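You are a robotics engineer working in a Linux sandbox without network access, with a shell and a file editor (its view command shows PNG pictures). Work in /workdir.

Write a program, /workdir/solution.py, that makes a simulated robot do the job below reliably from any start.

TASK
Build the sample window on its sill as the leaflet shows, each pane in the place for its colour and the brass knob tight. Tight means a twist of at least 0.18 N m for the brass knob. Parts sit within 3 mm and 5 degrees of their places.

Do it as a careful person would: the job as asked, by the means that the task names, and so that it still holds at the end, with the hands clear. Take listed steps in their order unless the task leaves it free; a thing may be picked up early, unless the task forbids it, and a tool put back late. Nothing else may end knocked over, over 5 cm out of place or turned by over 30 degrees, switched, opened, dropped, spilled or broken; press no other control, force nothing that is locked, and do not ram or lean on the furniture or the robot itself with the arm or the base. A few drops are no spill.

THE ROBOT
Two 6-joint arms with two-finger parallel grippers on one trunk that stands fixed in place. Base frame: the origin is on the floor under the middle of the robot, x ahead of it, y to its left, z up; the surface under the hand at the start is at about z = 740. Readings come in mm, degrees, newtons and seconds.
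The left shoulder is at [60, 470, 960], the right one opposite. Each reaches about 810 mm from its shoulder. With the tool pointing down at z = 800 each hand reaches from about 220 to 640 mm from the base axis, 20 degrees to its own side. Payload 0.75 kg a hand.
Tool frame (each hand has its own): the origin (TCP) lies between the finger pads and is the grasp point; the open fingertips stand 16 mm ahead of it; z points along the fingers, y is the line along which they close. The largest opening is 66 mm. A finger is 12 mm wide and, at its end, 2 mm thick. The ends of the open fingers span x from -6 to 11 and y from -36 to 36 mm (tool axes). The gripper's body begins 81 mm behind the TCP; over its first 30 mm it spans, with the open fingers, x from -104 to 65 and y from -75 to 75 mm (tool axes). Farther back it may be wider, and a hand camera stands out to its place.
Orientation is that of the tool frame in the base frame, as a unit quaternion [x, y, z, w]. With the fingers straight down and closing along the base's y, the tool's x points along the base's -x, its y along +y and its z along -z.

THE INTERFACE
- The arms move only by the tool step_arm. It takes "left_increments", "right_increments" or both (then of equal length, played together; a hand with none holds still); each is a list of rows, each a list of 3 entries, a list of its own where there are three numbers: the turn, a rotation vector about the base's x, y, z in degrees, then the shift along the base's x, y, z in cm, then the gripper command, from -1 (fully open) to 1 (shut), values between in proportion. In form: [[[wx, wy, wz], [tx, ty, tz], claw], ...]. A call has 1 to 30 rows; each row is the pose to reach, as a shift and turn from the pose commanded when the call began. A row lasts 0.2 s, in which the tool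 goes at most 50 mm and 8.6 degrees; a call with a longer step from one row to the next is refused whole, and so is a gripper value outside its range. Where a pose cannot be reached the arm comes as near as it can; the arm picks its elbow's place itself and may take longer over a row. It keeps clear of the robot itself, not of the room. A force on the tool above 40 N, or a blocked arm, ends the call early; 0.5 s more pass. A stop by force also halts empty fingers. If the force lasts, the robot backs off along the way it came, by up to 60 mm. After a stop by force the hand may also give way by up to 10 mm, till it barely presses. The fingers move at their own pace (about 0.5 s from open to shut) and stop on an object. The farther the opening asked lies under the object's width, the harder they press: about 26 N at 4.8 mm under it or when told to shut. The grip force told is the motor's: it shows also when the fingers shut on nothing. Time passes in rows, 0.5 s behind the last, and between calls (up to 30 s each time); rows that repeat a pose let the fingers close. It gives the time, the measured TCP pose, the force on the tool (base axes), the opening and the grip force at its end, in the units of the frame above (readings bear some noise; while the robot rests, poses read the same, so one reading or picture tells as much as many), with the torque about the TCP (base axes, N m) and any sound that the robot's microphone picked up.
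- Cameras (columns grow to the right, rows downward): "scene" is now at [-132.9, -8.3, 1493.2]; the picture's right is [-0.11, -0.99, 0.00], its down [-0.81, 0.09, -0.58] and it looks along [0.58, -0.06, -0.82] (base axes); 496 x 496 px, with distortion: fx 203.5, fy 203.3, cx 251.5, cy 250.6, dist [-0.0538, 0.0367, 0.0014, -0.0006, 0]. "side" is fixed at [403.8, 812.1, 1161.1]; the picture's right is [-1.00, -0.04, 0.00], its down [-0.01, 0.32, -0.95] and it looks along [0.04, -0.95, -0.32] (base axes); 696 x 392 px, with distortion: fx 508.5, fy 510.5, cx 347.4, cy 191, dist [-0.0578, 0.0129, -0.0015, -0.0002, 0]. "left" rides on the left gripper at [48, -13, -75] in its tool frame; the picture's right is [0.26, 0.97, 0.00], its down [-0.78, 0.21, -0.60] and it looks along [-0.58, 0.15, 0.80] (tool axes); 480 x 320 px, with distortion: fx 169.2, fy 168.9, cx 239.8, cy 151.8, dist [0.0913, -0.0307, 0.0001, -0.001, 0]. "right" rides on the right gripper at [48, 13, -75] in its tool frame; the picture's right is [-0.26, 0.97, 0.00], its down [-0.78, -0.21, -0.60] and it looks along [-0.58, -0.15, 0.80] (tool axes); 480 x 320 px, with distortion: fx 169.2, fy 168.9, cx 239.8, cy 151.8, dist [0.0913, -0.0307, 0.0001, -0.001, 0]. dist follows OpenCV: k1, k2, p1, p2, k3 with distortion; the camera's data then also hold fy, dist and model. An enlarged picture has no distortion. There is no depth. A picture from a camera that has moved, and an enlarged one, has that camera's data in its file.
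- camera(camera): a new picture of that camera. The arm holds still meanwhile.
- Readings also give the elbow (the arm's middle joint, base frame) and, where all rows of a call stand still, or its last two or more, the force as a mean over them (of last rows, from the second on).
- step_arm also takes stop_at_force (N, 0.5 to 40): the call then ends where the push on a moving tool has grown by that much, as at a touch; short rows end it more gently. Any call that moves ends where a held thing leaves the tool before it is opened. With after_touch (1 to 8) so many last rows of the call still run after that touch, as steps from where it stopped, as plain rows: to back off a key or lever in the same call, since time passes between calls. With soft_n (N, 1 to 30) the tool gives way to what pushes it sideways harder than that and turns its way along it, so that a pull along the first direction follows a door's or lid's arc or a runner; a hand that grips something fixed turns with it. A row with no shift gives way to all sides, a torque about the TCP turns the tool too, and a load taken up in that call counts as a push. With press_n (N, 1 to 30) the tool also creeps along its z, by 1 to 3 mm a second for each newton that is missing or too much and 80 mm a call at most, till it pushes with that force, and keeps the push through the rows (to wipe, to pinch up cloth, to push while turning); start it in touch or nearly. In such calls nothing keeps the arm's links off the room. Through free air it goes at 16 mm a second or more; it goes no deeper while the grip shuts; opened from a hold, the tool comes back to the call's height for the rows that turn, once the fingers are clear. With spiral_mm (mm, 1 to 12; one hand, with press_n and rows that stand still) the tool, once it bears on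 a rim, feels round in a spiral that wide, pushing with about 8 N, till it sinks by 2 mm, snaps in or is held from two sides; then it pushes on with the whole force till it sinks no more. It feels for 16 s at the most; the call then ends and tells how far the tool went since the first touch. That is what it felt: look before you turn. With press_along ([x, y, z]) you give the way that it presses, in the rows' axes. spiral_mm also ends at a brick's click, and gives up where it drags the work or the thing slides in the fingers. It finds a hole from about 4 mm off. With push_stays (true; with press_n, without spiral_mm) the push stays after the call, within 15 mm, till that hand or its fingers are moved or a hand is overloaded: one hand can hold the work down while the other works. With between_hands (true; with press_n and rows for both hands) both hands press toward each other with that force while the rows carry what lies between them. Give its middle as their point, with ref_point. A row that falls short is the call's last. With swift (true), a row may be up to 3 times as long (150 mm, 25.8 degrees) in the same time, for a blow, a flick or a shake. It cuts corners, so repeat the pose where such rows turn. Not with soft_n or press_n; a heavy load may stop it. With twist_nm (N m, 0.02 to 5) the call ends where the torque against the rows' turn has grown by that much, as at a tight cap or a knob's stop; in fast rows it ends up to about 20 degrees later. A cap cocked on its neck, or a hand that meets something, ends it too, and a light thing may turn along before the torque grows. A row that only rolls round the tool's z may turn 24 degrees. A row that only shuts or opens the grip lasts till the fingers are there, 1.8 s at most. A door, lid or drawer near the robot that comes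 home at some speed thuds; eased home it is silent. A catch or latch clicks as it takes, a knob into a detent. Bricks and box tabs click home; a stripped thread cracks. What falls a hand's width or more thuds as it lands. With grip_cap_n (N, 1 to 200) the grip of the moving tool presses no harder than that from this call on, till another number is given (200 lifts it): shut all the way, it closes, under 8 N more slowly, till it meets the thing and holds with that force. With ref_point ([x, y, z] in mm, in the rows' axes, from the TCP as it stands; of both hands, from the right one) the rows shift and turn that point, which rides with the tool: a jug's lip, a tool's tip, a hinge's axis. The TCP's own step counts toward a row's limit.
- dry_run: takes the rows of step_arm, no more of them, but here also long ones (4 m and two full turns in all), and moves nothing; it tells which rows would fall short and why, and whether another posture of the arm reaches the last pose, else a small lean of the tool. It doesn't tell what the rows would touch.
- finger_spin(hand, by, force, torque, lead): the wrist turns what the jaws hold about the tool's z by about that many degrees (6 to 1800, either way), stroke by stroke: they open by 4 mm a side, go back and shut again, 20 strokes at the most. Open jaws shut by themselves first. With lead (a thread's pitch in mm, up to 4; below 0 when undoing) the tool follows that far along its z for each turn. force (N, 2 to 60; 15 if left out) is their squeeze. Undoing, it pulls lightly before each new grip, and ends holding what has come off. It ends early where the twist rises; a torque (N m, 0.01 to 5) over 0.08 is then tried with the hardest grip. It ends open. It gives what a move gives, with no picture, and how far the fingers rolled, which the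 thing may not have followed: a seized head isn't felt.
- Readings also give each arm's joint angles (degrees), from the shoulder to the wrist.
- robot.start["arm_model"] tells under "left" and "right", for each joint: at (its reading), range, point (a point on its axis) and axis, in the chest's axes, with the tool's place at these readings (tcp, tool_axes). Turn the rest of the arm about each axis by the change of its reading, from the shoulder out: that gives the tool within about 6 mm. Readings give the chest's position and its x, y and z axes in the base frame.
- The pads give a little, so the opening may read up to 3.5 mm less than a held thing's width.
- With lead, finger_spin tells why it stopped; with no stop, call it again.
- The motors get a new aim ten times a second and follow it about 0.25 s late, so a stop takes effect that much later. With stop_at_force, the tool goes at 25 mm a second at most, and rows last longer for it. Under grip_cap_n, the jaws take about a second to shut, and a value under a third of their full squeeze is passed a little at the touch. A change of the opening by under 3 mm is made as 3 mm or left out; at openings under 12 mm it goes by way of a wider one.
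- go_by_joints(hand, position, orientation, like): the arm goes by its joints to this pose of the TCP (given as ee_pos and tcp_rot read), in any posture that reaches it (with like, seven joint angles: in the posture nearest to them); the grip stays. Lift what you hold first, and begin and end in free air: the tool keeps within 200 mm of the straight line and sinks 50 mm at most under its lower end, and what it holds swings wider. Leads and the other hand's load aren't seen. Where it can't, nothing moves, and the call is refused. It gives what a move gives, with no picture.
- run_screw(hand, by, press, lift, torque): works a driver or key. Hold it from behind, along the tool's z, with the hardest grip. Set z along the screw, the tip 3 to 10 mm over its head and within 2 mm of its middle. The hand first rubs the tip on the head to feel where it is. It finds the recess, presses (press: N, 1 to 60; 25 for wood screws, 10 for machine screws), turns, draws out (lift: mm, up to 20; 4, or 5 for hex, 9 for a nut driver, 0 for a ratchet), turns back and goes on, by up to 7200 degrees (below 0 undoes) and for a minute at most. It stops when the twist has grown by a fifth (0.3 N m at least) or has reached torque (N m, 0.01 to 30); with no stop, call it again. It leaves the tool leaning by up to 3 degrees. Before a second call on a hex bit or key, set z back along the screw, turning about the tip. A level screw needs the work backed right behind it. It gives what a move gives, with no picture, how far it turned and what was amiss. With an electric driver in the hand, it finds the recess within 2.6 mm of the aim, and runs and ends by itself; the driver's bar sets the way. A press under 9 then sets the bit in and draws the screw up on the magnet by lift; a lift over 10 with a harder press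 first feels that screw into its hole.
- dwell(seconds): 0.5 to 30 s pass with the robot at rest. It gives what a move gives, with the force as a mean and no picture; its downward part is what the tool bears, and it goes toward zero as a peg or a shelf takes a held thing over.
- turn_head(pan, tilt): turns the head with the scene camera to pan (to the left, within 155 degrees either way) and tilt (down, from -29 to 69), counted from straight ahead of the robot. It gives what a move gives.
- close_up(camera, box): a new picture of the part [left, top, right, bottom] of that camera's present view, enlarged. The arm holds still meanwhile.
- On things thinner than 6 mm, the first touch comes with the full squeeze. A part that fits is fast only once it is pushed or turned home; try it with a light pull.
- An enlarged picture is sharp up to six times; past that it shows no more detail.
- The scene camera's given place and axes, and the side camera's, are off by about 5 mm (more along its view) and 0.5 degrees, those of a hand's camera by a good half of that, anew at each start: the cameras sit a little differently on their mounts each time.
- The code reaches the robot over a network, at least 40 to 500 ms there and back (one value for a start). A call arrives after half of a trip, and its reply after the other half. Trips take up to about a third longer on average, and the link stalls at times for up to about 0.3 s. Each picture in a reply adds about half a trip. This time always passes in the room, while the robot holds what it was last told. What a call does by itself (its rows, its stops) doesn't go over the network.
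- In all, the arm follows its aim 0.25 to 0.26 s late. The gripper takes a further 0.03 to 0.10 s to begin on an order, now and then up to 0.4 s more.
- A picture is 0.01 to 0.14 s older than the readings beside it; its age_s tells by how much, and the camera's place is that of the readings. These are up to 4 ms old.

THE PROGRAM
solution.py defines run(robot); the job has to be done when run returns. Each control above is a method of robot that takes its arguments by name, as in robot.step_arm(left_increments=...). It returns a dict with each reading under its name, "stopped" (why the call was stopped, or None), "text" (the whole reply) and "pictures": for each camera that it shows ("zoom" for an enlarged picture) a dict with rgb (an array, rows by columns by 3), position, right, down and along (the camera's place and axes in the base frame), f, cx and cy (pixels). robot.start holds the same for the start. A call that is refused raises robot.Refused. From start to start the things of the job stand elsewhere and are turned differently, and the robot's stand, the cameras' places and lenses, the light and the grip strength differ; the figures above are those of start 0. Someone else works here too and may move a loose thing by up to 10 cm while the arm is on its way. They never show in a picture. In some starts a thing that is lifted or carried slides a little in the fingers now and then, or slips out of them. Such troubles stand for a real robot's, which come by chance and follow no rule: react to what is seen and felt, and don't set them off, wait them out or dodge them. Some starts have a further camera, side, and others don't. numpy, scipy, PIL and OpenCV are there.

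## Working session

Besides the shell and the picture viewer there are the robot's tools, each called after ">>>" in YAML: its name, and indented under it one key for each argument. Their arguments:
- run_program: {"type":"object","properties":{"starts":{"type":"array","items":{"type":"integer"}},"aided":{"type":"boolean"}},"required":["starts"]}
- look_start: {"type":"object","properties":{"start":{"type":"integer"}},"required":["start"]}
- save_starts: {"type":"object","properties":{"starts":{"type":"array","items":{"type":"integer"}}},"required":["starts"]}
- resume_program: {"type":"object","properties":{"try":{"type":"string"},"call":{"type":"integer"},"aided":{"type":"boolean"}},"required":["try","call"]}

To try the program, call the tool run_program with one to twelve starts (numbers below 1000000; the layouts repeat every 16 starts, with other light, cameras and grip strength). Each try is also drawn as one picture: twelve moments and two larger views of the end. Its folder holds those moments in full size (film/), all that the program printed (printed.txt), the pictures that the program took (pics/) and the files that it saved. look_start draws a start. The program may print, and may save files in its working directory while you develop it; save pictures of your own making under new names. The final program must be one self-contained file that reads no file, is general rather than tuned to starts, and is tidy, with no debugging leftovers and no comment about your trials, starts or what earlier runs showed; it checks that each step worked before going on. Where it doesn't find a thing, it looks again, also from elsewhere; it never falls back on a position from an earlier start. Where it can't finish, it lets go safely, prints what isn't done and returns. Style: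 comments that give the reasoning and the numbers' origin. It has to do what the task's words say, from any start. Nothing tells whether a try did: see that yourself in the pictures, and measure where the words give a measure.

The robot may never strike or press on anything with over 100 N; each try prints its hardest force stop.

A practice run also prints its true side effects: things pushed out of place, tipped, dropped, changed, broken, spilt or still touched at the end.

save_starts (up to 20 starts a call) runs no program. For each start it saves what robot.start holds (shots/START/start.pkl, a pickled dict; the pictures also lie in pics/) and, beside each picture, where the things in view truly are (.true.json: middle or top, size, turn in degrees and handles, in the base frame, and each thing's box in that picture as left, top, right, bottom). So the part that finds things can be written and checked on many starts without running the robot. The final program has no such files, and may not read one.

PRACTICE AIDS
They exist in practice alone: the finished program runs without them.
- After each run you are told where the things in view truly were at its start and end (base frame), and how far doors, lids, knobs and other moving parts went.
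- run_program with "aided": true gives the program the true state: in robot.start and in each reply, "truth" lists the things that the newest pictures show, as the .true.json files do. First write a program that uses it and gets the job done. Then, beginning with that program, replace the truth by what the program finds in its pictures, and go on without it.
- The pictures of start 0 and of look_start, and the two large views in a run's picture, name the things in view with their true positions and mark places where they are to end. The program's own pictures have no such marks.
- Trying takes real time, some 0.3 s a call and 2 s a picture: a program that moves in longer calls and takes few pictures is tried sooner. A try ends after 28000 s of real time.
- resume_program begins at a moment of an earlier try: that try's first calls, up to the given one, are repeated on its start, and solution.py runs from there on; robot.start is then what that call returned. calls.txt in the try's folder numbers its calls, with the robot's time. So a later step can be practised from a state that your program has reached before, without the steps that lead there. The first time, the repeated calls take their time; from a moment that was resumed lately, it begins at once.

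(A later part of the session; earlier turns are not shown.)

```bash
cd /workdir; ls; ls dev; cmp solution.py dev/final_038.py && echo same; wc -l src/*; cat /tmp/o1.txt | tail -30; ps aux | grep python | head
```

```text
__pycache__
dev
pics
runs
shots
solution.py
src
start0
arm0.py
bench.py
bfit.py
build.sh
bundle.py
calls.py
devtools.py
dragtest.py
drops1.py
ed.py
falltest.py
final.sh
final_038.py
findtest.py
fitsurv.py
geo.py
kin.py
knob.py
knobbench.py
knobtest.py
layouts.py
lib.py
locktest.py
looks.py
mk.sh
mkbench.py
mont.py
off.py
p.sh
pics.py
plantest.py
resets.py
righttest.py
seatstats.py
shares.py
src_027
src_029
src_032
src_034
src_036
src_038
surv.py
t_a.py
t_b.py
t_c.py
t_d.py
t_drop.py
t_j.py
t_k.py
t_k2.py
t_k3.py
t_k4.py
t_k5.py
t_k6.py
t_loop.py
t_survey.py
tr.py
v.sh
vis0.py
x0.py
same
   156 src/a_base.py
   141 src/b_shapes.py
   186 src/c_edges.py
   209 src/d_world.py
   210 src/e_rig.py
   448 src/f_find.py
   585 src/g_plan.py
   672 src/h_job.py
    12 src/z_run.py
  2619 total
layout 12 pane at [386.83 231.58] edge -600.0
  track [[386, 231], [385, 150], [385, 75], [385, 0], [385, -75], [385, -150], [385, -225], [385, -300], [385, -375], [385, -450], [385, -525], [385, -582]] {} ('L w0 at(387,753) tilt 0 az 90 cam', 8, 54, True) 1s 2s
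  track [[385, 120], [385, 45], [385, -30], [385, -105], [385, -180], [385, -255], [385, -330], [385, -405], [385, -480], [385, -555], [385, -582]] {} ('L w0 at(386,754) tilt 15 az -120 camdn', 2, 47, True) 1s 1s
  track [[385, 105], [385, 30], [385, -45], [385, -120], [385, -195], [385, -270], [385, -345], [385, -420], [385, -495], [385, -582], [385, -582]] {} None 1s 0s
layout 6 pane at [ 504.71 -141.05] edge -550.0
  track [[504, -141], [565, -205], [565, -280], [565, -355], [490, -385], [415, -385], [340, -385], [295, -445], [220, -538], [220, -538]] {} ('R w0 at(505,753) tilt 0 az 60 cam', 16, 41, True) 5s 1s
  track [[565, -355], [490, -385], [415, -385], [340, -385], [295, -445], [220, -538], [220, -538]] {} ('R w0 at(565,753) tilt 0 az 60 cam', 16, 26, True) 5s 2s
  track [[340, -385], [295, -445], [220, -538], [220, -538]] {} ('R w0 at(342,754) tilt 15 az 150 camup', 11, 11, True) 5s 1s
  track [[220, -538], [220, -538]] {} ('R w0 at(222,754) tilt 15 az 150 camup', 2, 2, True) 1s 0s
  track [[220, -538], [220, -538]] {} ('R w0 at(222,754) tilt 15 az 150 camup', 2, 2, True) 1s 0s
  track [[220, -538], [220, -538]] {} ('R w0 at(222,754) tilt 15 az 150 camup', 2, 2, True) 1s 0s
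  track [[220, -538], [220, -538]] {} ('R w0 at(222,754) tilt 15 az 150 camup', 2, 2, True) 1s 0s
  track [[220, -538], [220, -538]] {} ('R w0 at(222,754) tilt 15 az 150 camup', 2, 2, True) 1s 0s
layout 9 pane at [ 595.48 -311.75] edge -750.0
  NO TRACK
agent    24411  0.0  0.0   4320  2648 ?        S    15:47   0:00 grep python
```

```bash
cd /workdir; diff -r dev/src_038 src; cat dev/dragtest.py; cat dev/t_loop.py; cat dev/t_a.py; cat dev/mk.sh dev/final.sh
```

```text
diff -r dev/src_038/a_base.py src/a_base.py
19c19,20
< from scipy.spatial import ConvexHull
---
> from scipy.sparse import csgraph
> from scipy.spatial import ConvexHull, KDTree
diff -r dev/src_038/b_shapes.py src/b_shapes.py
83c83
< TABLE_TOP = box((165, 1000), pm(750), (700, TABLE), 'table')
---
> TABLE_TOP = box((165, 1000), pm(750), (700, TABLE), 'table')  # all the room that it may take up
diff -r dev/src_038/d_world.py src/d_world.py
47a48
>         self.brink = None  # y of the table's right edge, once it is measured closely
diff -r dev/src_038/f_find.py src/f_find.py
15a16
> BARE = 6.5     # log odds for the table of a colour within 2.5 of its spreads
170c171
<             bare |= shown & (sight.likely[0, index] > 6.5)
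---
>             bare |= shown & (sight.likely[0, index] > BARE)
178a180,194
> 
>     def brink(self, pictures):
>         """Measures to a millimetre where the table's colour ends on the right, near its front corner."""
>         low, high = self.world.table.corners.min(0), self.world.table.corners.max(0)
>         cells = np.array([[(low[0] + x, low[1] + y, TABLE) for x in range(40, 200, 4)] for y in range(40, -41, -1)])
>         votes = np.zeros(len(cells))
>         for sight in self.sights(pictures, True):
>             index, shown = sight.index(cells)
>             votes += (shown * np.sign(sight.likely[0, index] - BARE)).sum(1)
>         last = np.cumsum(votes).argmax()
>         print('   brink', cells[last, 0, 1], votes.astype(int)[max(0, last - 6):last + 7], votes[:last].mean(), votes[last:].mean())  # dbg
>         if not 5 < last < len(cells) - 5:
>             raise Setback("the table's edge is not in sight")
>         self.world.brink = cells[last, 0, 1]
>         self.world.table = box((low[0], high[0]), (self.world.brink, high[1]), (low[2], TABLE), 'table')
diff -r dev/src_038/g_plan.py src/g_plan.py
8a9
> SPLAY = 16    # opening of fingers whose tips bear on a flat pane
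161a163,165
>     def things(self, names):
>         return sum((part_boxes(name).at(self.world.pose(name)) for name in names), Boxes.of([]))
> 
165,166c169,170
<         return sum((part_boxes(n).at(self.world.pose(n)) for n in names),
<                    Boxes.of((np.eye(4), s) for s in (TABLE_TOP, DECK)))
---
>         shift = 0 if self.world.brink is None else self.world.brink - 2 + TABLE_TOP.half[1]
>         return Boxes.of([(frame((0, shift, 0)), TABLE_TOP)]) + self.DECK + self.things(names)
213c217,218
<         if awkward(tool) or hopeless(hand, ways):
---
>         flat_pane = name in OPACITY and abs(pose[2, 1]) > .99  # there is no other way to take that
>         if awkward(tool) and not flat_pane or hopeless(hand, ways):
468a474,525
> 
>     def track(self, name):
>         """Poses through which a fallen pane slides to where it juts over the table's right edge; or None.
> 
>         It is wider than the fingers open, so only there can it be taken. The track keeps 25 mm from
>         other things where it can, and rather crosses loose parts than fixed ones.
>         """
>         world, here = self.world, self.world.pose(name)
>         level = Rotation.align_vectors((0, 0, np.sign(here[2, 1])), here[:3, 1])[0].as_matrix()
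>         flat = lying(name, frame(axes=level @ here[:3, :3]))
>         front, room = world.table.corners[:, 0].min(), self.room(name)
>         places = [(x, y) for x in np.arange(front + 30, 700, 15) for y in np.arange(world.brink + 30, 450, 15)]
>         places = np.array([here[:2, 3]] + places)
>         prism, costs = Boxes.of([(flat, box(pm(55.5), pm(60), pm(36), 'white'))]), 1 + (places[:, 0] < 250)
>         loose = [n for n in world.load_of(None) if PARTS[n] in RESTS]
>         for names, weight in (set(world.load_of(None)) - {name, *loose}, 1), (loose, .15):
>             things = self.things(names)
>             gaps = np.array([prism.at(frame((*place, TABLE))).clearance(things, 25) for place in places])
>             costs = costs + weight * (((25 - gaps) / 10) ** 2 + 30 * (gaps < 0))
>         steps = KDTree(places).sparse_distance_matrix(KDTree(places), 22, output_type='coo_matrix')
>         totals, before = csgraph.dijkstra(steps.multiply(costs), indices=0, return_predecessors=True)
>         for k in sorted(np.flatnonzero(places[:, 1] == places[1, 1]), key=lambda k: totals[k])[:12]:
>             # Its middle stays 12 mm or more on the table, and it juts 4 mm farther than the fingers need.
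>             for inset in 30, 24, 18, 12:
>                 end = places[k, 0], world.brink + inset
>                 if self.picks(name, frame((end[0], end[1] + 4, TABLE)) @ flat, room):
>                     track = [end]
>                     while (k := before[k]) > 0:
>                         track.append(places[k])
>                     return [frame((*place, TABLE)) @ flat for place in [places[0]] + track[::-1]]
>         return None
> 
>     def press(self, name, track):
>         """Hand and tool poses with which fingertips that bear on a pane draw it farthest along its track."""
>         here, room, found = self.world.pose(name), self.room(name), []
>         top = here[:3, 1] * np.sign(here[2, 1])
>         # They bear on the side that stays on the table; on a leaning pane low down, and not for long.
>         aside = unit(top * (1, 1, 0)) * 18 if top[2] < .99 else np.array([0, 14, 0])
>         tip = here[:3, 3] + aside + (0, 0, (2.5 - top @ aside) / top[2])
>         shifts = [(pose - track[0])[:3, 3] for pose in track[:4 if tip[2] > TABLE + 8 else 16]]
>         for hand, tilt, way, roll in itertools.product(SIDES, (0, 15, 30, 45), range(0, 360, 30), (0, np.pi)):
>             corner = tip + (0, 0, 5 * np.sin(tilt * DEG))  # a tip is 10 mm wide
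>             tool = backed(pointing(corner, way * DEG, tilt * DEG) @ turn('z', roll), TIP)
>             tools, worst = [], 0
>             for pose in (frame(shift) @ tool for shift in shifts):
>                 strain = self.strain(hand, [pose, raised(pose, BACK)], 35)
>                 if strain is None or not all(self.clear(hand, raised(pose, h), SPLAY, room, 10) for h in (0, BACK)):
>                     break
>                 tools, worst = tools + [pose], max(worst, strain)
>             if len(tools) > 1:
>                 found.append((len(tools) / len(shifts) - worst / 3 - tilt / 150 - self.grudge(hand, tool), hand, tools))
>         return max(found, key=lambda f: f[0])[1:] if found else None
diff -r dev/src_038/h_job.py src/h_job.py
5a6
> PRESS = 5       # aimed this far under a pane's face, the soft arm bears on it with some 5 N
330a332,374
>     def drag(self, name):
>         """Slides a fallen pane a stretch toward the table's edge. False if there is no way on."""
>         rig, world = self.rig, self.world
>         if world.brink is None:
>             self.park('right')
>             self.finder.brink(rig.shots(('scene', world.table.corners.min(0) + (120, 0, 20), 90)))
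>         track = self.planner.track(name)
>         if track is None or norm((track[-1] - track[0])[:2, 3]) < 3:
>             return False
>         lane = sum((part_boxes(name).at(raised(pose, 5)) for pose in track[2:]), Boxes.of([]))
>         for part in LOOSE:
>             if world.carrier.get(part, 'lost') is None and self.planner.things([part]).clearance(lane) < 0:
>                 self.fetch(part, lane)
>         plan = self.planner.press(name, track)
>         print('drag', name, np.array([p[:2, 3] for p in track[::3] + track[-1:]]).astype(int).tolist(), plan and (desc(plan[0], Grip(plan[1][0], 0), np.eye(4)), len(plan[1]), len(track)))  # dbg
>         if plan is None:
>             return False
>         hand, tools = plan
>         self.park(OTHER[hand])
>         rig.grip(hand, SPLAY, 3)
>         self.go(hand, raised(tools[0], BACK))
>         if not self.finder.stayed(name, self.watch(hand, name)):
>             raise Setback(f'the {name} is not where it was')
>         rig.reach(hand, raised(tools[0], 6), [(0, 0, TIP)], 3)
>         rig.slide(hand, raised(tools[0], -PRESS), 2, False)
>         start = world.pose(hand)
>         print('   pressed', (start - tools[0])[:3, 3], rig.reply[hand + '_contact_force'])  # dbg
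>         rig.glide(hand, [world.readings_for(hand, raised(between(a, b, share), -PRESS))
>                          for a, b in zip(tools, tools[1:]) for share in (.25, .5, .75, 1)], False)
>         shift = (world.pose(hand) - start)[:3, 3] * (1, 1, 0)
>         print('   dragged', shift, (world.pose(hand) - tools[-1])[:3, 3], rig.reply[hand + '_contact_force'])  # dbg
>         rig.slide(hand, raised(world.pose(hand), BACK), 5, False)
>         self.finder.stand(name, frame(shift) @ track[0])
>         self.recover(name, self.watch(hand, name) + self.tiles())
>         if name not in world.carrier:
>             raise Setback(f'the {name} is not to be found')
>         print('   now', (world.pose(name) - frame(shift) @ track[0])[:3, 3], world.pose(name)[:3, 3], world.pose(name)[:3, 0], world.pose(name)[2, 1])  # dbg
>         if 'after_drag' in globals(): after_drag(self, name)  # dbg
>         if norm((world.pose(name) - track[0])[:2, 3]) < norm(shift) / 2:
>             self.planner.tried.append((hand, tools[0]))
>             raise Setback(f'the {name} does not slide')
>         return True
> 
432c476
<         for _ in range(8):
---
>         for _ in range(16):
453a498,499
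>             return True
>         if name in OPACITY and carrier is None and self.drag(name):
exec(open('/workdir/dev/lib.py').read()); exec(open('/workdir/dev/layouts.py').read()); exec(open('/workdir/dev/plantest.py').read().split('\n')[1]) if 0 else None
def setup(k):
    w=World(); from_layout(w,k)
    st=pickle.load(open('/workdir/runs/037_start81/state_01.pkl','rb'))['world']; w.mount=st['mount']; w.scene_camera=st['scene_camera']
    for h in SIDES: w.moved(h,inverse(h,PARKED[h])); w.opening[h]=66
    S=w.pose('sill')
    for n,x in (('mullion',0),('near stile',-PITCH),('far stile',PITCH)): w.put(n,'sill',seats_for(S,n,x,0)[0].relative,spread(1,1))
    w.brink=w.table.corners[:,1].min(); return w
rng=np.random.default_rng(int(sys.argv[1]))
for k in map(int,sys.argv[2:]):
    w=setup(k); P=Planner(w); name='frosted'
    a,b=w.pose(name)[:2,3],w.pose('sill')[:2,3]
    for _ in range(999):
        p=a+(b-a)*rng.uniform(0,1.1)+rng.normal(size=2)*60+(-40,0); pose=frame((*p,TABLE))@lying(name,turn('z',rng.uniform(0,3.14))@turn('x',np.pi/2))
        if part_boxes(name).at(raised(pose,2)).clearance(P.room(name),1)>=1 and p[0]>w.table.corners[:,0].min()+20: break
    w.put(name,None,pose,spread(1,1)); w.fallen.add(name); print('layout',k,'pane at',p, 'edge',w.brink)
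    for it in range(8):
        t=time.time(); r=P.route(name,seats_for(w.pose('sill'),name,LEFT_BAY,LOWER_PANE))
        if r: print('  route',desc(r[1],r[2],w.pose(name)),r[3][0],'%.1f'%r[0],'path',P.path(r[1],backed(w.pose(name)@r[2].pose,BACK)) is not None,'%.0fs'%(time.time()-t)); break
        tr=P.track(name); t1=time.time()
        if not tr: print('  NO TRACK'); break
        lane=sum((part_boxes(name).at(raised(q,5)) for q in tr[2:]),Boxes.of([]))
        pl=P.press(name,tr); print('  track',np.array([q[:2,3] for q in tr[::5]+tr[-1:]]).astype(int).tolist(),{n:int(c) for n in w.load_of(None) if n!=name and (c:=P.things([n]).clearance(lane))<0},pl and (desc(pl[0],Grip(pl[1][0],0),np.eye(4)),len(pl[1]),len(tr),P.path(pl[0],raised(pl[1][0],BACK)) is not None),'%.0fs %.0fs'%(t1-t,time.time()-t1))
        if not pl: break
        w.relative[name]=tr[len(pl[1])-1]
        if len(pl[1])==len(tr): w.moved(pl[0],w.readings_for(pl[0],raised(pl[1][-1],BACK)))
import traceback
TN={'window mullion':['mullion'],'window stile':list(STILES),'glazing bar':list(BARS),'head rail':['rail'],'brass knob':['knob']}
def run(robot):
    tap = Tap(robot); TAP[0] = tap
    try:
        job = Job(tap); job.at = 0; job.attempt(job.wake); world, rig = job.world, job.rig
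        lay = which_layout(robot.start['truth']); rng = np.random.default_rng(lay)
        for name in LOOPS[lay]:
            if name not in world.carrier: continue
            x, z = next((x, z) for names, x, z in STEPS if name in names)
            def right():
                for _ in range(5):
                    route = job.planner.route(name, seats_for(world.pose('sill'), name, x, z))
                    if not route:
                        if not job.loosen_up(name): raise Setback('no route')
                        continue
                    _, hand, grip, (act, *how) = route
                    print('ROUTE', name, desc(hand, grip, world.pose(name)), act, 'up', world.pose(name)[2, :3], how[0][2, :3] if act != 'seat' else '')
                    job.park(OTHER[hand])
                    if world.carrier[name] != hand: job.take(hand, name, grip)
                    if act == 'seat': return
                    (job.hand_over if act == 'pass' else job.lay_down)(hand, name, *how)
                raise Setback('too many')
            job.attempt(right)
            hand = world.carrier[name]
            print('HELD', name, world.pose(name)[:3, 3], world.pose(name)[2, :3], [(t['centre'], t['yaw'], t.get('tilt')) for t in tap.camera(camera=hand).get('truth', []) if name in TN.get(t['name'], [])])
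            spot = max(itertools.islice(job.planner.spots(name, job.planner.room()), 400), key=lambda p: min(p[0, 3] - world.table.corners[:, 0].min(), 130) + rng.uniform(0, 5))
            for k in range(200):
                pose = frame(spot[:3, 3] + (0, 0, 45 + (name in STILES) * 60)) @ turn('z', rng.uniform(-3.14, 3.14)) @ turn('x', rng.uniform(20, 130) * DEG) @ inv(world.relative[name])
                if not awkward(pose) and job.planner.strain(hand, [pose]) is not None and job.planner.clear(hand, pose, 66, job.planner.room(), 15, 15) and job.planner.path(hand, pose):
                    job.go(hand, pose); break
            print('DROP', name, world.pose(name)[:3, 3], world.pose(name)[2, :3])
            rig.grip(hand, world.opening[hand] + 12, 5); world.forget(name)
            job.back_off(); job.survey()
            print('FOUND', name, name in world.carrier and (apply(world.pose(name), middle_of(name)), world.pose(name)[2, :3], 'heading %.0f' % (np.arctan2(*world.pose(name)[1::-1, 2]) / DEG)), [(t['centre'], t['yaw'], t.get('tilt')) for t in tap.camera(camera='scene').get('truth', []) if name in TN.get(t['name'], [])])
            if name not in world.carrier: continue
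            job.attempt(right)
            hand = world.carrier[name]
            print('RIGHTED', name, world.pose(name)[:3, 3], world.pose(name)[2, :3], [(t['centre'], t['yaw'], t.get('tilt')) for t in tap.camera(camera=hand).get('truth', []) if name in TN.get(t['name'], [])])
            if name in STILES: job.attempt(job.fit, STILES, x, z)
    except Exception: traceback.print_exc(file=__import__('sys').stdout)
    dump(tap); print('\n' * 3000)
LOOPS = {2: ['knob'] * 3, 4: ['knob'] * 3, 3: ['second bar'] * 2 + ['rail'], 5: ['rail', 'second bar']}

import traceback
def run(robot):
    tap = Tap(robot); TAP[0] = tap
    try:
        if STATE: job = load_state(tap, STATE)
        else:
            job = Job(tap); job.at = 0
        if 'prepare' in globals(): prepare(job)
        for k, (needed, *step) in enumerate(job.steps()):
            if k < job.at: continue
            if k >= UPTO: break
            job.at = k; save_state(job, tap, '%02d' % k)
            try: job.attempt(*step)
            except Setback as e:
                print('GAVE UP', e)
                if needed: break
        save_state(job, tap, 'end')
        if UPTO > 18: job.clear_up(); print('UNDONE', job.undone())
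    except Exception: traceback.print_exc(file=__import__('sys').stdout)
    dump(tap); print('\n' * 3000)
#!/bin/bash
# usage: mk.sh tail upto [state.pkl]
cd /workdir; python3 - "$2" "$3" > /tmp/state.py <<'P'
import sys,zlib,base64,pickle
print('UPTO =',sys.argv[1])
if sys.argv[2]:
    b=open(sys.argv[2],'rb').read(); print('STATE =',repr(base64.b64encode(zlib.compress(b)).decode())); print('call',pickle.loads(b)['call'],file=sys.stderr)
else: print('STATE = None')
P
dev/build.sh dev/devtools.py dev/layouts.py /tmp/state.py $1
#!/bin/bash
cd /workdir; cat src/[a-z]_*.py | grep -v '  # dbg$' > solution.py; python3 -m py_compile solution.py && wc -l solution.py
```

```bash
cd /workdir; cat src/g_plan.py | sed -n 1,330p
```

```text
# ---------------------------------------------------------------- planning

PAD = 8       # the pads bear on a part this far ahead of the tool's origin
TIP = 16      # and the fingers end this far ahead of it
GIVE = .9     # the opening reads this much under the width of what the pads hold
LEEWAY = 8    # room between each open finger and the part as the hand comes
LET_GO = 4    # the same as it leaves
BACK = 45     # length of the straight way in and out, and of the lift off a support
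SPLAY = 16    # opening of fingers whose tips bear on a flat pane
NEAR = 14     # fine moves begin this far off a guide or a block
# A part is first brought here from its guides' mouth: over the stud, which stands 30 over the
# posts, and toward the robot, where the reach is easier.
HOVER = (0, -20, 38)
# The hands wait here, out of the head's view and over the tallest thing on the table.
PARKED = {hand: pointing((340, 450 * side, 1100), -55 * DEG * side, 30 * DEG) for hand, side in SIDES.items()}


class Grip:
    """A way to hold a part: the tool's pose in the part's frame, and the width between the pads.

    like: the grip that it amounts to, if the part is round or is turned square by the pads.
    """

    def __init__(self, pose, width, like=None):
        self.pose, self.width, self.like = pose, width, like or self


def grips_round(points, closings, step=10):
    """Grips at these points for each (heading of the closing line, width), from all round."""
    return [Grip(backed(frame(point) @ turn('z', heading + flip) @ turn('y', np.pi - lean), PAD), width)
            for point in points for heading, width in closings for flip in (0, np.pi)
            for lean in np.radians(np.arange(-180, 180, step))]


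# The widths are the parts' own; the points lie along each part, where the pads have a full face.
POST_GRIPS = grips_round([(0, 0, z) for z in (35, 60, 85, 110, 132)], [(0, 24), (np.pi / 2, 26)])
PANE_GRIPS = grips_round([(x, 0, z) for x in (-42, -21, 0, 21, 42) for z in (-28, 0, 28)
                          if z or abs(x) > 40], [(0, 5)])
KNOB_GRIPS = [Grip(backed(frame((0, 0, z)) @ turn('y', np.pi - lean * DEG), PAD), 27.4)
              for z in (16, 20, 10) for lean in range(-180, 180, 5) if (abs(lean) > 100) == (z == 10)]
TURNING_GRIPS = [g for g in KNOB_GRIPS if g.pose[2, 2] < -.45 and apply(g.pose, (0, 0, PAD))[2] < 18]


def side_grips(xs, width):
    """Grips across the height of a bar or rail, for when it has fallen on its side."""
    grips = grips_round([(x, 0, z) for x in xs for z in pm(4)], [(0, width)], 15)
    return [Grip(turn('x', np.pi / 2) @ g.pose, width) for g in grips]


GRIPS = {'stile': POST_GRIPS, 'mullion': POST_GRIPS, **{tint: PANE_GRIPS for tint in OPACITY},
         'bar': grips_round([(x, 0, z) for x in (-34, -17, 0, 17, 34) for z in (-6, 8)], [(0, 20)], 5)
         + side_grips((-34, 0, 34), 16),
         'rail': grips_round([(x, 0, z) for x in range(-100, 101, 20) for z in pm(4)], [(0, 28)])
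         + side_grips((-60, 0, 60), 18),
         'knob': KNOB_GRIPS + [Grip(way @ g.pose, g.width, g) for g in KNOB_GRIPS for way in ROUND[1:]]}
# The sides on which the loose parts may be laid down, the right one first.
RESTS = {'knob': turns('y', 0, 90, -90, 180), 'bar': turns('x', 0, 90, -90, 180), 'rail': turns('x', 0, 90, -90, 180)}
# Where a part may change hands: over the table's near edge, upright or turned any way.
MEETINGS = np.array([frame(place, axes) for place in ((330, 0, 1000), (400, 0, 1030), (310, 70, 1010), (310, -70, 1010))
                     for axes in [way[:3, :3] for way in ROUND] + list(Rotation.random(500, 0).as_matrix())])


def part_boxes(name):
    """Boxes round a part in its own frame."""
    if name == 'leaflet':
        return Boxes.of([(frame((0, -10, 122)) @ turn('x', -35 * DEG), box(pm(215), pm(12), pm(155), 'white'))])
    if name == 'level':  # its ends are seen poorly
        return Boxes.of([(np.eye(4), box(pm(260), pm(17), (0, 57), 'red'))])
    return Boxes.of((np.eye(4), s) for s in SHAPES[PARTS[name]])


def hopeless(hand, poses):
    """A quick test for tool poses that lie beyond a joint's end by more than the arm's errors."""
    return joint_room(inverse(hand, np.array(poses))).min() < -6 * DEG


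def awkward(tool):
    """Whether the fingers point upward, or one of them is under the other."""
    return tool[2, 2] > .1 or abs(tool[2, 1]) > .8


class Seat:
    """A place in the window: its pose, and how a part goes down into it.

    entry: height over the place at which the part meets its guides; leading: the points that
    meet them; play: how far off these may be; most_fall: greatest height from which the guides
    bring the part home by themselves; bite: how deep it has to be to be surely in them;
    stops: heights on the way down at which it is checked.
    """

    def __init__(self, sill, relative, entry, leading, play, most_fall=0, bite=3.5, stops=()):
        self.relative, self.pose, self.play = relative, sill @ relative, np.array(play)
        self.entry, self.leading, self.most_fall, self.bite = entry, np.array(leading, float), most_fall, bite
        self.hover, self.stops = frame(sill[:3, :3] @ HOVER) @ raised(self.pose, entry), (entry - 12, *stops)


# Heights over the sill's top, stacked from its groove's floor, 72 mm panes and the bar's web.
LOWER_PANE = 32
BAR = LOWER_PANE + 36 + 4.5
UPPER_PANE = BAR + 4.5 + 36
RAIL_TOP = POST + 18
THREAD = 6  # set on the stud, the knob rests this far over the rail: six turns of 1 mm
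LEFT_BAY, RIGHT_BAY = -PITCH / 2, PITCH / 2
WINDOW = Boxes.of([(np.eye(4), box(pm(155), pm(25), (0, RAIL_TOP + 15), 'white'))])

# The leaflet's steps 2 to 7: what goes where (x and z on the sill; x runs to the robot's right).
STEPS = [(('mullion',), 0, 0), (STILES, -PITCH, 0), (STILES, PITCH, 0),
         (('bronze',), RIGHT_BAY, LOWER_PANE), (('frosted',), LEFT_BAY, LOWER_PANE),
         (BARS, LEFT_BAY, BAR), (BARS, RIGHT_BAY, BAR),
         (('green',), RIGHT_BAY, UPPER_PANE), (('blue',), LEFT_BAY, UPPER_PANE),
         (('rail',), 0, POST + 9),
         (('knob',), 0, RAIL_TOP + THREAD)]


def seats_for(sill, name, x, z):
    """The seats at this place in the sill's frame, one for each way round that the part fits."""
    # The plays are the guides' clearances and, for the posts, some of their tenons' chamfer.
    kind, place = PARTS[name], frame((x, 0, z))
    both = place, place @ turn('z', np.pi)
    if kind in ('stile', 'mullion'):
        return [Seat(sill, p, TENON, [(0, 0, -TENON)], (.8, .8)) for p in ([both[x > 0]] if x else both)]
    if kind == 'knob':
        return [Seat(sill, place @ way, STUD - 18 - THREAD, [(0, 0, 0)], (.6, .6)) for way in ROUND]
    if kind == 'rail':  # it meets the stud first, and the stiles' dowels 16 mm lower
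        holes = [(k, 0, -9) for k in (-PITCH, 0, PITCH)]
        return [Seat(sill, p, STUD, holes, (.6, .6), stops=[DOWEL - 7]) for p in both]
    # A bar may be let go once its tongues are in the grooves; a pane has to be in by over half.
    half, guided, bite = (8, 8, 6) if kind == 'bar' else (36, 40, 3.5)
    entry = POST - z + half
    return [Seat(sill, p, entry, [(k, 0, -half) for k in pm(55)], (.8, .5), entry - guided, bite) for p in both]


class Planner:
    """Chooses grips, hand-overs, pushes and paths that are in reach and clear of all that is known."""
    BODY = {hand: Boxes.of((np.eye(4), s) for s in HAND_BODY + [LENS_BOX[hand]]) for hand in SIDES}
    DECK = Boxes.of([(np.eye(4), DECK)])
    LINKS = {k: Boxes.of([(np.eye(4), s)]) for k, s in ARM_LINKS.items()}

    def __init__(self, world):
        self.world, self.finger_boxes, self.usable = world, {}, {}
        self.dare = 0    # margins (mm, degrees) that are given up where nothing else goes
        self.tried = []  # (hand, tool pose) used in this step; after a setback others are preferred

    def fingers(self, opening):
        opening = round(min(opening, FULL_OPENING))
        if opening not in self.finger_boxes:
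            self.finger_boxes[opening] = Boxes.of(fingers(np.eye(4), opening, FINGER_BLOCKS))
        return self.finger_boxes[opening]

    def hand(self, hand, opening):
        return self.BODY[hand] + self.fingers(opening)

    def arm(self, hand, q, tip):
        """The arm's boxes at these readings; tip: the boxes that ride with the tool."""
        frames = self.world.bent_chain(hand, q)[0]
        return sum((link.at(frames[k]) for k, link in self.LINKS.items()), tip.at(frames[6]))

    def loaded(self, hand):
        """The hand as it is, with what it holds."""
        boxes, name = self.hand(hand, self.world.opening[hand]), self.world.held(hand)
        return boxes + part_boxes(name).at(self.world.relative[name]) if name else boxes

    def things(self, names):
        return sum((part_boxes(name).at(self.world.pose(name)) for name in names), Boxes.of([]))

    def room(self, *without):
        """Boxes of the furniture and of the parts that no hand holds."""
        names = [n for n, carrier in self.world.carrier.items() if n not in without and carrier not in SIDES]
        shift = 0 if self.world.brink is None else self.world.brink - 2 + TABLE_TOP.half[1]
        return Boxes.of([(frame((0, shift, 0)), TABLE_TOP)]) + self.DECK + self.things(names)

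    def strain(self, hand, poses, easy=25):
        """A cost for coming within easy degrees of a joint's end at these tool poses; None beyond."""
        if hopeless(hand, poses):
            return None
        readings = [self.world.readings_for(hand, pose) for pose in poses]
        least = min(map(joint_room, readings)) / DEG
        if least < 4 - self.dare:
            return None
        # The robot refuses poses that, as read, bring the hand within some 15 mm of its deck.
        if any(self.BODY[hand].at(forward(hand, q)).clearance(self.DECK, 20) < 18 - self.dare for q in readings):
            return None
        return 1.5 * max(0, 1 - least / easy) ** 2

    def grudge(self, hand, tool):
        """A cost for a pose near one that has led to a setback in this step."""
        return sum(3 * np.exp(-norm(gap(pose, tool) / spread(30, 30)) ** 2) for its, pose in self.tried if its == hand)

    def clear(self, hand, pose, opening, room, body=6, tips=1.5):
        """Whether the hand is clear at a pose; the fingers may come closer than the rest."""
        if self.fingers(opening).at(pose).clearance(room, tips) < tips - self.dare:
            return False
        forearm = self.LINKS[2].at(chain(hand, inverse(hand, pose))[2])
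        return (self.BODY[hand].at(pose) + forearm).clearance(room, body) >= body

    def grips(self, name):
        """The part's grips at which it is clear of the gripper's body, for each hand."""
        kind = PARTS[name]
        if kind not in self.usable:
            boxes = part_boxes(name)
            self.usable[kind] = [(hand, g) for hand in SIDES for g in GRIPS[kind]
                                 if self.BODY[hand].at(g.pose).clearance(boxes, 5) >= 5]
        return self.usable[kind]

    def burden(self, name, grip, pose):
        """A cost for a part that hangs off to one side of the pads, a leaning tool and a shallow hold."""
        tool = pose @ grip.pose
        lever = apply(pose, middle_of(name)) - apply(tool, (0, 0, PAD))
        depth = apply(pose, corners_of(name))[:, 2].max() - apply(tool, (0, 0, TIP))[2]
        lean = np.arccos(np.clip(-tool[2, 2], -1, 1))
        return (norm(lever[:2]) / 35) ** 2 + (lean / (65 * DEG)) ** 2 + max(0, 35 - depth) / 70

    def pick_cost(self, name, hand, grip, pose, room):
        """Cost of taking (or laying down) a part at this pose with this grip; None if that cannot be."""
        tool = pose @ grip.pose
        ways = [tool, backed(tool, BACK / 2), backed(tool, BACK), raised(tool, BACK / 2), raised(tool, BACK)]
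        flat_pane = name in OPACITY and abs(pose[2, 1]) > .99  # there is no other way to take that
        if awkward(tool) and not flat_pane or hopeless(hand, ways):
            return None
        if not all(self.clear(hand, p, grip.width + 2 * LEEWAY, room) for p in ways):
            return None
        strain = self.strain(hand, ways[::2])
        return None if strain is None else strain + self.burden(name, grip, pose) + self.grudge(hand, tool)

    def place_cost(self, name, hand, grip, seat, room):
        """Cost of seating a part with this grip, and the height from which it is left to slide."""
        tool = seat.pose @ grip.pose
        if awkward(tool) or hopeless(hand, [seat.hover @ grip.pose, raised(tool, seat.entry + NEAR)]):
            return None
        opening, fall, most = grip.width + 2 * LET_GO, np.inf, seat.most_fall + 5 * self.dare * (name in OPACITY)
        heights = np.r_[np.arange(seat.entry + NEAR, most, -15), np.arange(most, 0, -2), 0]
        q = inverse(hand, raised(tool, heights[0]))
        bend = inv(self.world.bent_chain(hand, q)[0][6]) @ forward(hand, q)
        for height in heights:
            pose = raised(tool, height)
            if (joint_room(inverse(hand, pose @ bend)) < (6 - self.dare) * DEG
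                    or not self.clear(hand, pose, opening, room, 5)
                    or self.fingers(grip.width - 1).at(pose).clearance(room) < 2.5 - self.dare / 2):
                break
            fall = height
        if fall > most:
            return None
        ways = [backed(raised(tool, fall), d) for d in (0, BACK / 2, BACK)] + [seat.hover @ grip.pose]
        # Fine moves go astray near a stretched elbow or a straight wrist, so the entry needs more room.
        strains = self.strain(hand, ways), self.strain(hand, [raised(tool, seat.entry)], 45)
        if None in strains or not all(self.clear(hand, p, opening, room, 5) for p in ways):
            return None
        camera = inv(raised(tool, seat.entry) @ self.world.mount[hand])
        seen = apply(camera, apply(raised(seat.pose, seat.entry), seat.leading))
        hidden = np.mean((np.abs(seen[:, :2]) > seen[:, 2:] * (1.3, .85)).any(1))
        cost = strains[0] + 2 * strains[1] + 2 * self.burden(name, grip, seat.pose) + self.grudge(hand, tool)
        return cost + hidden + fall / 15, fall

    def fall(self, hand, name, seat):
        """The height at which the part, as it is held now, has to be let go."""
        grip = Grip(inv(self.world.relative[name]), self.world.opening[hand] + GIVE)
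        for self.dare in range(self.dare, 5, 2):
            found = self.place_cost(name, hand, grip, seat, self.room(name))
            if found:
                return found[1]
        raise Setback(f'the {name} cannot be seated as it is held')

    def picks(self, name, pose, room):
        """(cost, hand, grip) of the ways to take a part that lies at this pose, the best first."""
        for grips in self.grips(name), self.askew(name, pose, room):
            costs = [(cost + abs(g.width - g.like.width) / 8, hand, g) for hand, g in grips
                     if (cost := self.pick_cost(name, hand, g, pose, room)) is not None]
            if costs:
                return sorted(costs, key=lambda c: c[0])
        return []

    def askew(self, name, pose, room):
        """Grips that come at a bar or rail off square, rolled or skewed, for where no other reaches."""
        if PARTS[name] in ('bar', 'rail'):
            skews = [('x', -12), ('x', 12)] + [('z', angle) for angle in (-15, 15, -30, 30, -45, 45)]
            for (axis, angle), (hand, grip) in itertools.product(skews, self.grips(name)):
                point, angle = frame(apply(grip.pose, (0, 0, PAD))), angle * DEG
                spin = point @ turn(axis, angle) @ inv(point)
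                squared = raised(pose @ spin, 6)  # where the pads turn it to
                if not awkward(pose @ grip.pose) and part_boxes(name).at(squared).clearance(room, 2) >= 2:
                    width = grip.width / np.cos(angle) + 16 * np.tan(abs(angle))  # the pads are 16 mm across
                    yield hand, Grip(spin @ grip.pose, width, grip)

    def places(self, name, seats, among):
        """(cost, hand, grip, seat, fall) of the ways to seat a part, the best first."""
        room = self.room(name)
        costs = ((self.place_cost(name, hand, g, seat, room), hand, g, seat) for hand, g in among for seat in seats)
        return sorted(((c[0], hand, g, seat, c[1]) for c, hand, g, seat in costs if c), key=lambda c: c[0])

    def handover(self, name, starts, places, limit=np.inf):
        """The cheapest route under limit on which the part changes hands in the air, or None."""
        poses, room, eases = MEETINGS @ frame(-middle_of(name)), self.room(name), {}

        def ease(hand, grip):
            """Per meeting: degrees of room in the joints, less some for a tilted or levering load."""
            if (hand, grip) not in eases:
                tools = poses @ grip.pose
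                least = np.minimum(*(joint_room(inverse(hand, backed(tools, d))) for d in (0, BACK))) / DEG
                lever = norm((tools @ (0, 0, PAD, 1) - MEETINGS[:, :, 3])[:, :2], 1)
                worth = np.minimum(least, 35) - lever / 4 + 5 * (poses[:, 2, 2] - 1)
                eases[hand, grip] = np.where(least > 12, worth, -np.inf)
            return eases[hand, grip]

        pairs = ((a[0] + b[0] + 2, *a[1:], *b[1:3]) for a in starts for b in places if a[1] != b[1])
        for cost, giver, first, taker, taken in sorted((p for p in pairs if p[0] < limit), key=lambda p: p[0]):
            given = first.like
            apart = given.pose - taken.pose
            if norm(apart @ (0, 0, PAD, 1)) < 35 or norm(apart @ (0, 0, -100, 1)) < 130:  # pads or bodies too close
                continue
            both = np.minimum(ease(giver, given), ease(taker, taken))
            giving, taking = self.hand(giver, given.width + 2 * LET_GO), self.hand(taker, taken.width + 2 * LEEWAY)
            gaps = (giving.at(backed(given.pose, out)).clearance(taking.at(backed(taken.pose, back)), 12)
                    for out, back in ((0, 0), (0, BACK / 2), (BACK / 2, 0), (0, BACK), (BACK, 0)))
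            if both.max() < 5 or any(clear < 12 for clear in gaps):
                continue
            for k in np.argsort(-both)[:min(8, (both >= 5).sum())]:
                tools = [(hand, backed(poses[k] @ g.pose, d))
                         for hand, g in ((giver, given), (taker, taken)) for d in (0, BACK)]
                arms = [self.arm(hand, inverse(hand, tool), self.BODY[hand]) for hand, tool in tools[::2]]
                if (arms[0].clearance(arms[1], 20) >= 20 and part_boxes(name).at(poses[k]).clearance(room, 20) >= 20
                        and all(self.clear(hand, tool, FULL_OPENING, room, 20, 20) for hand, tool in tools)):
                    return cost, giver, first, ('pass', poses[k], taken)
        return None

    def relay(self, name, starts, places):
        """A first hand-over to any grip from which a second one leads to the seat, or None."""
        holder = starts[0][1]
        middles = [(norm(apply(g.pose, (0, 0, PAD)) - middle_of(name)) / 35, hand, g) for hand, g in self.grips(name)
                   if hand != holder and g.like is g]
        for middle in sorted(middles, key=lambda m: m[0]):
```

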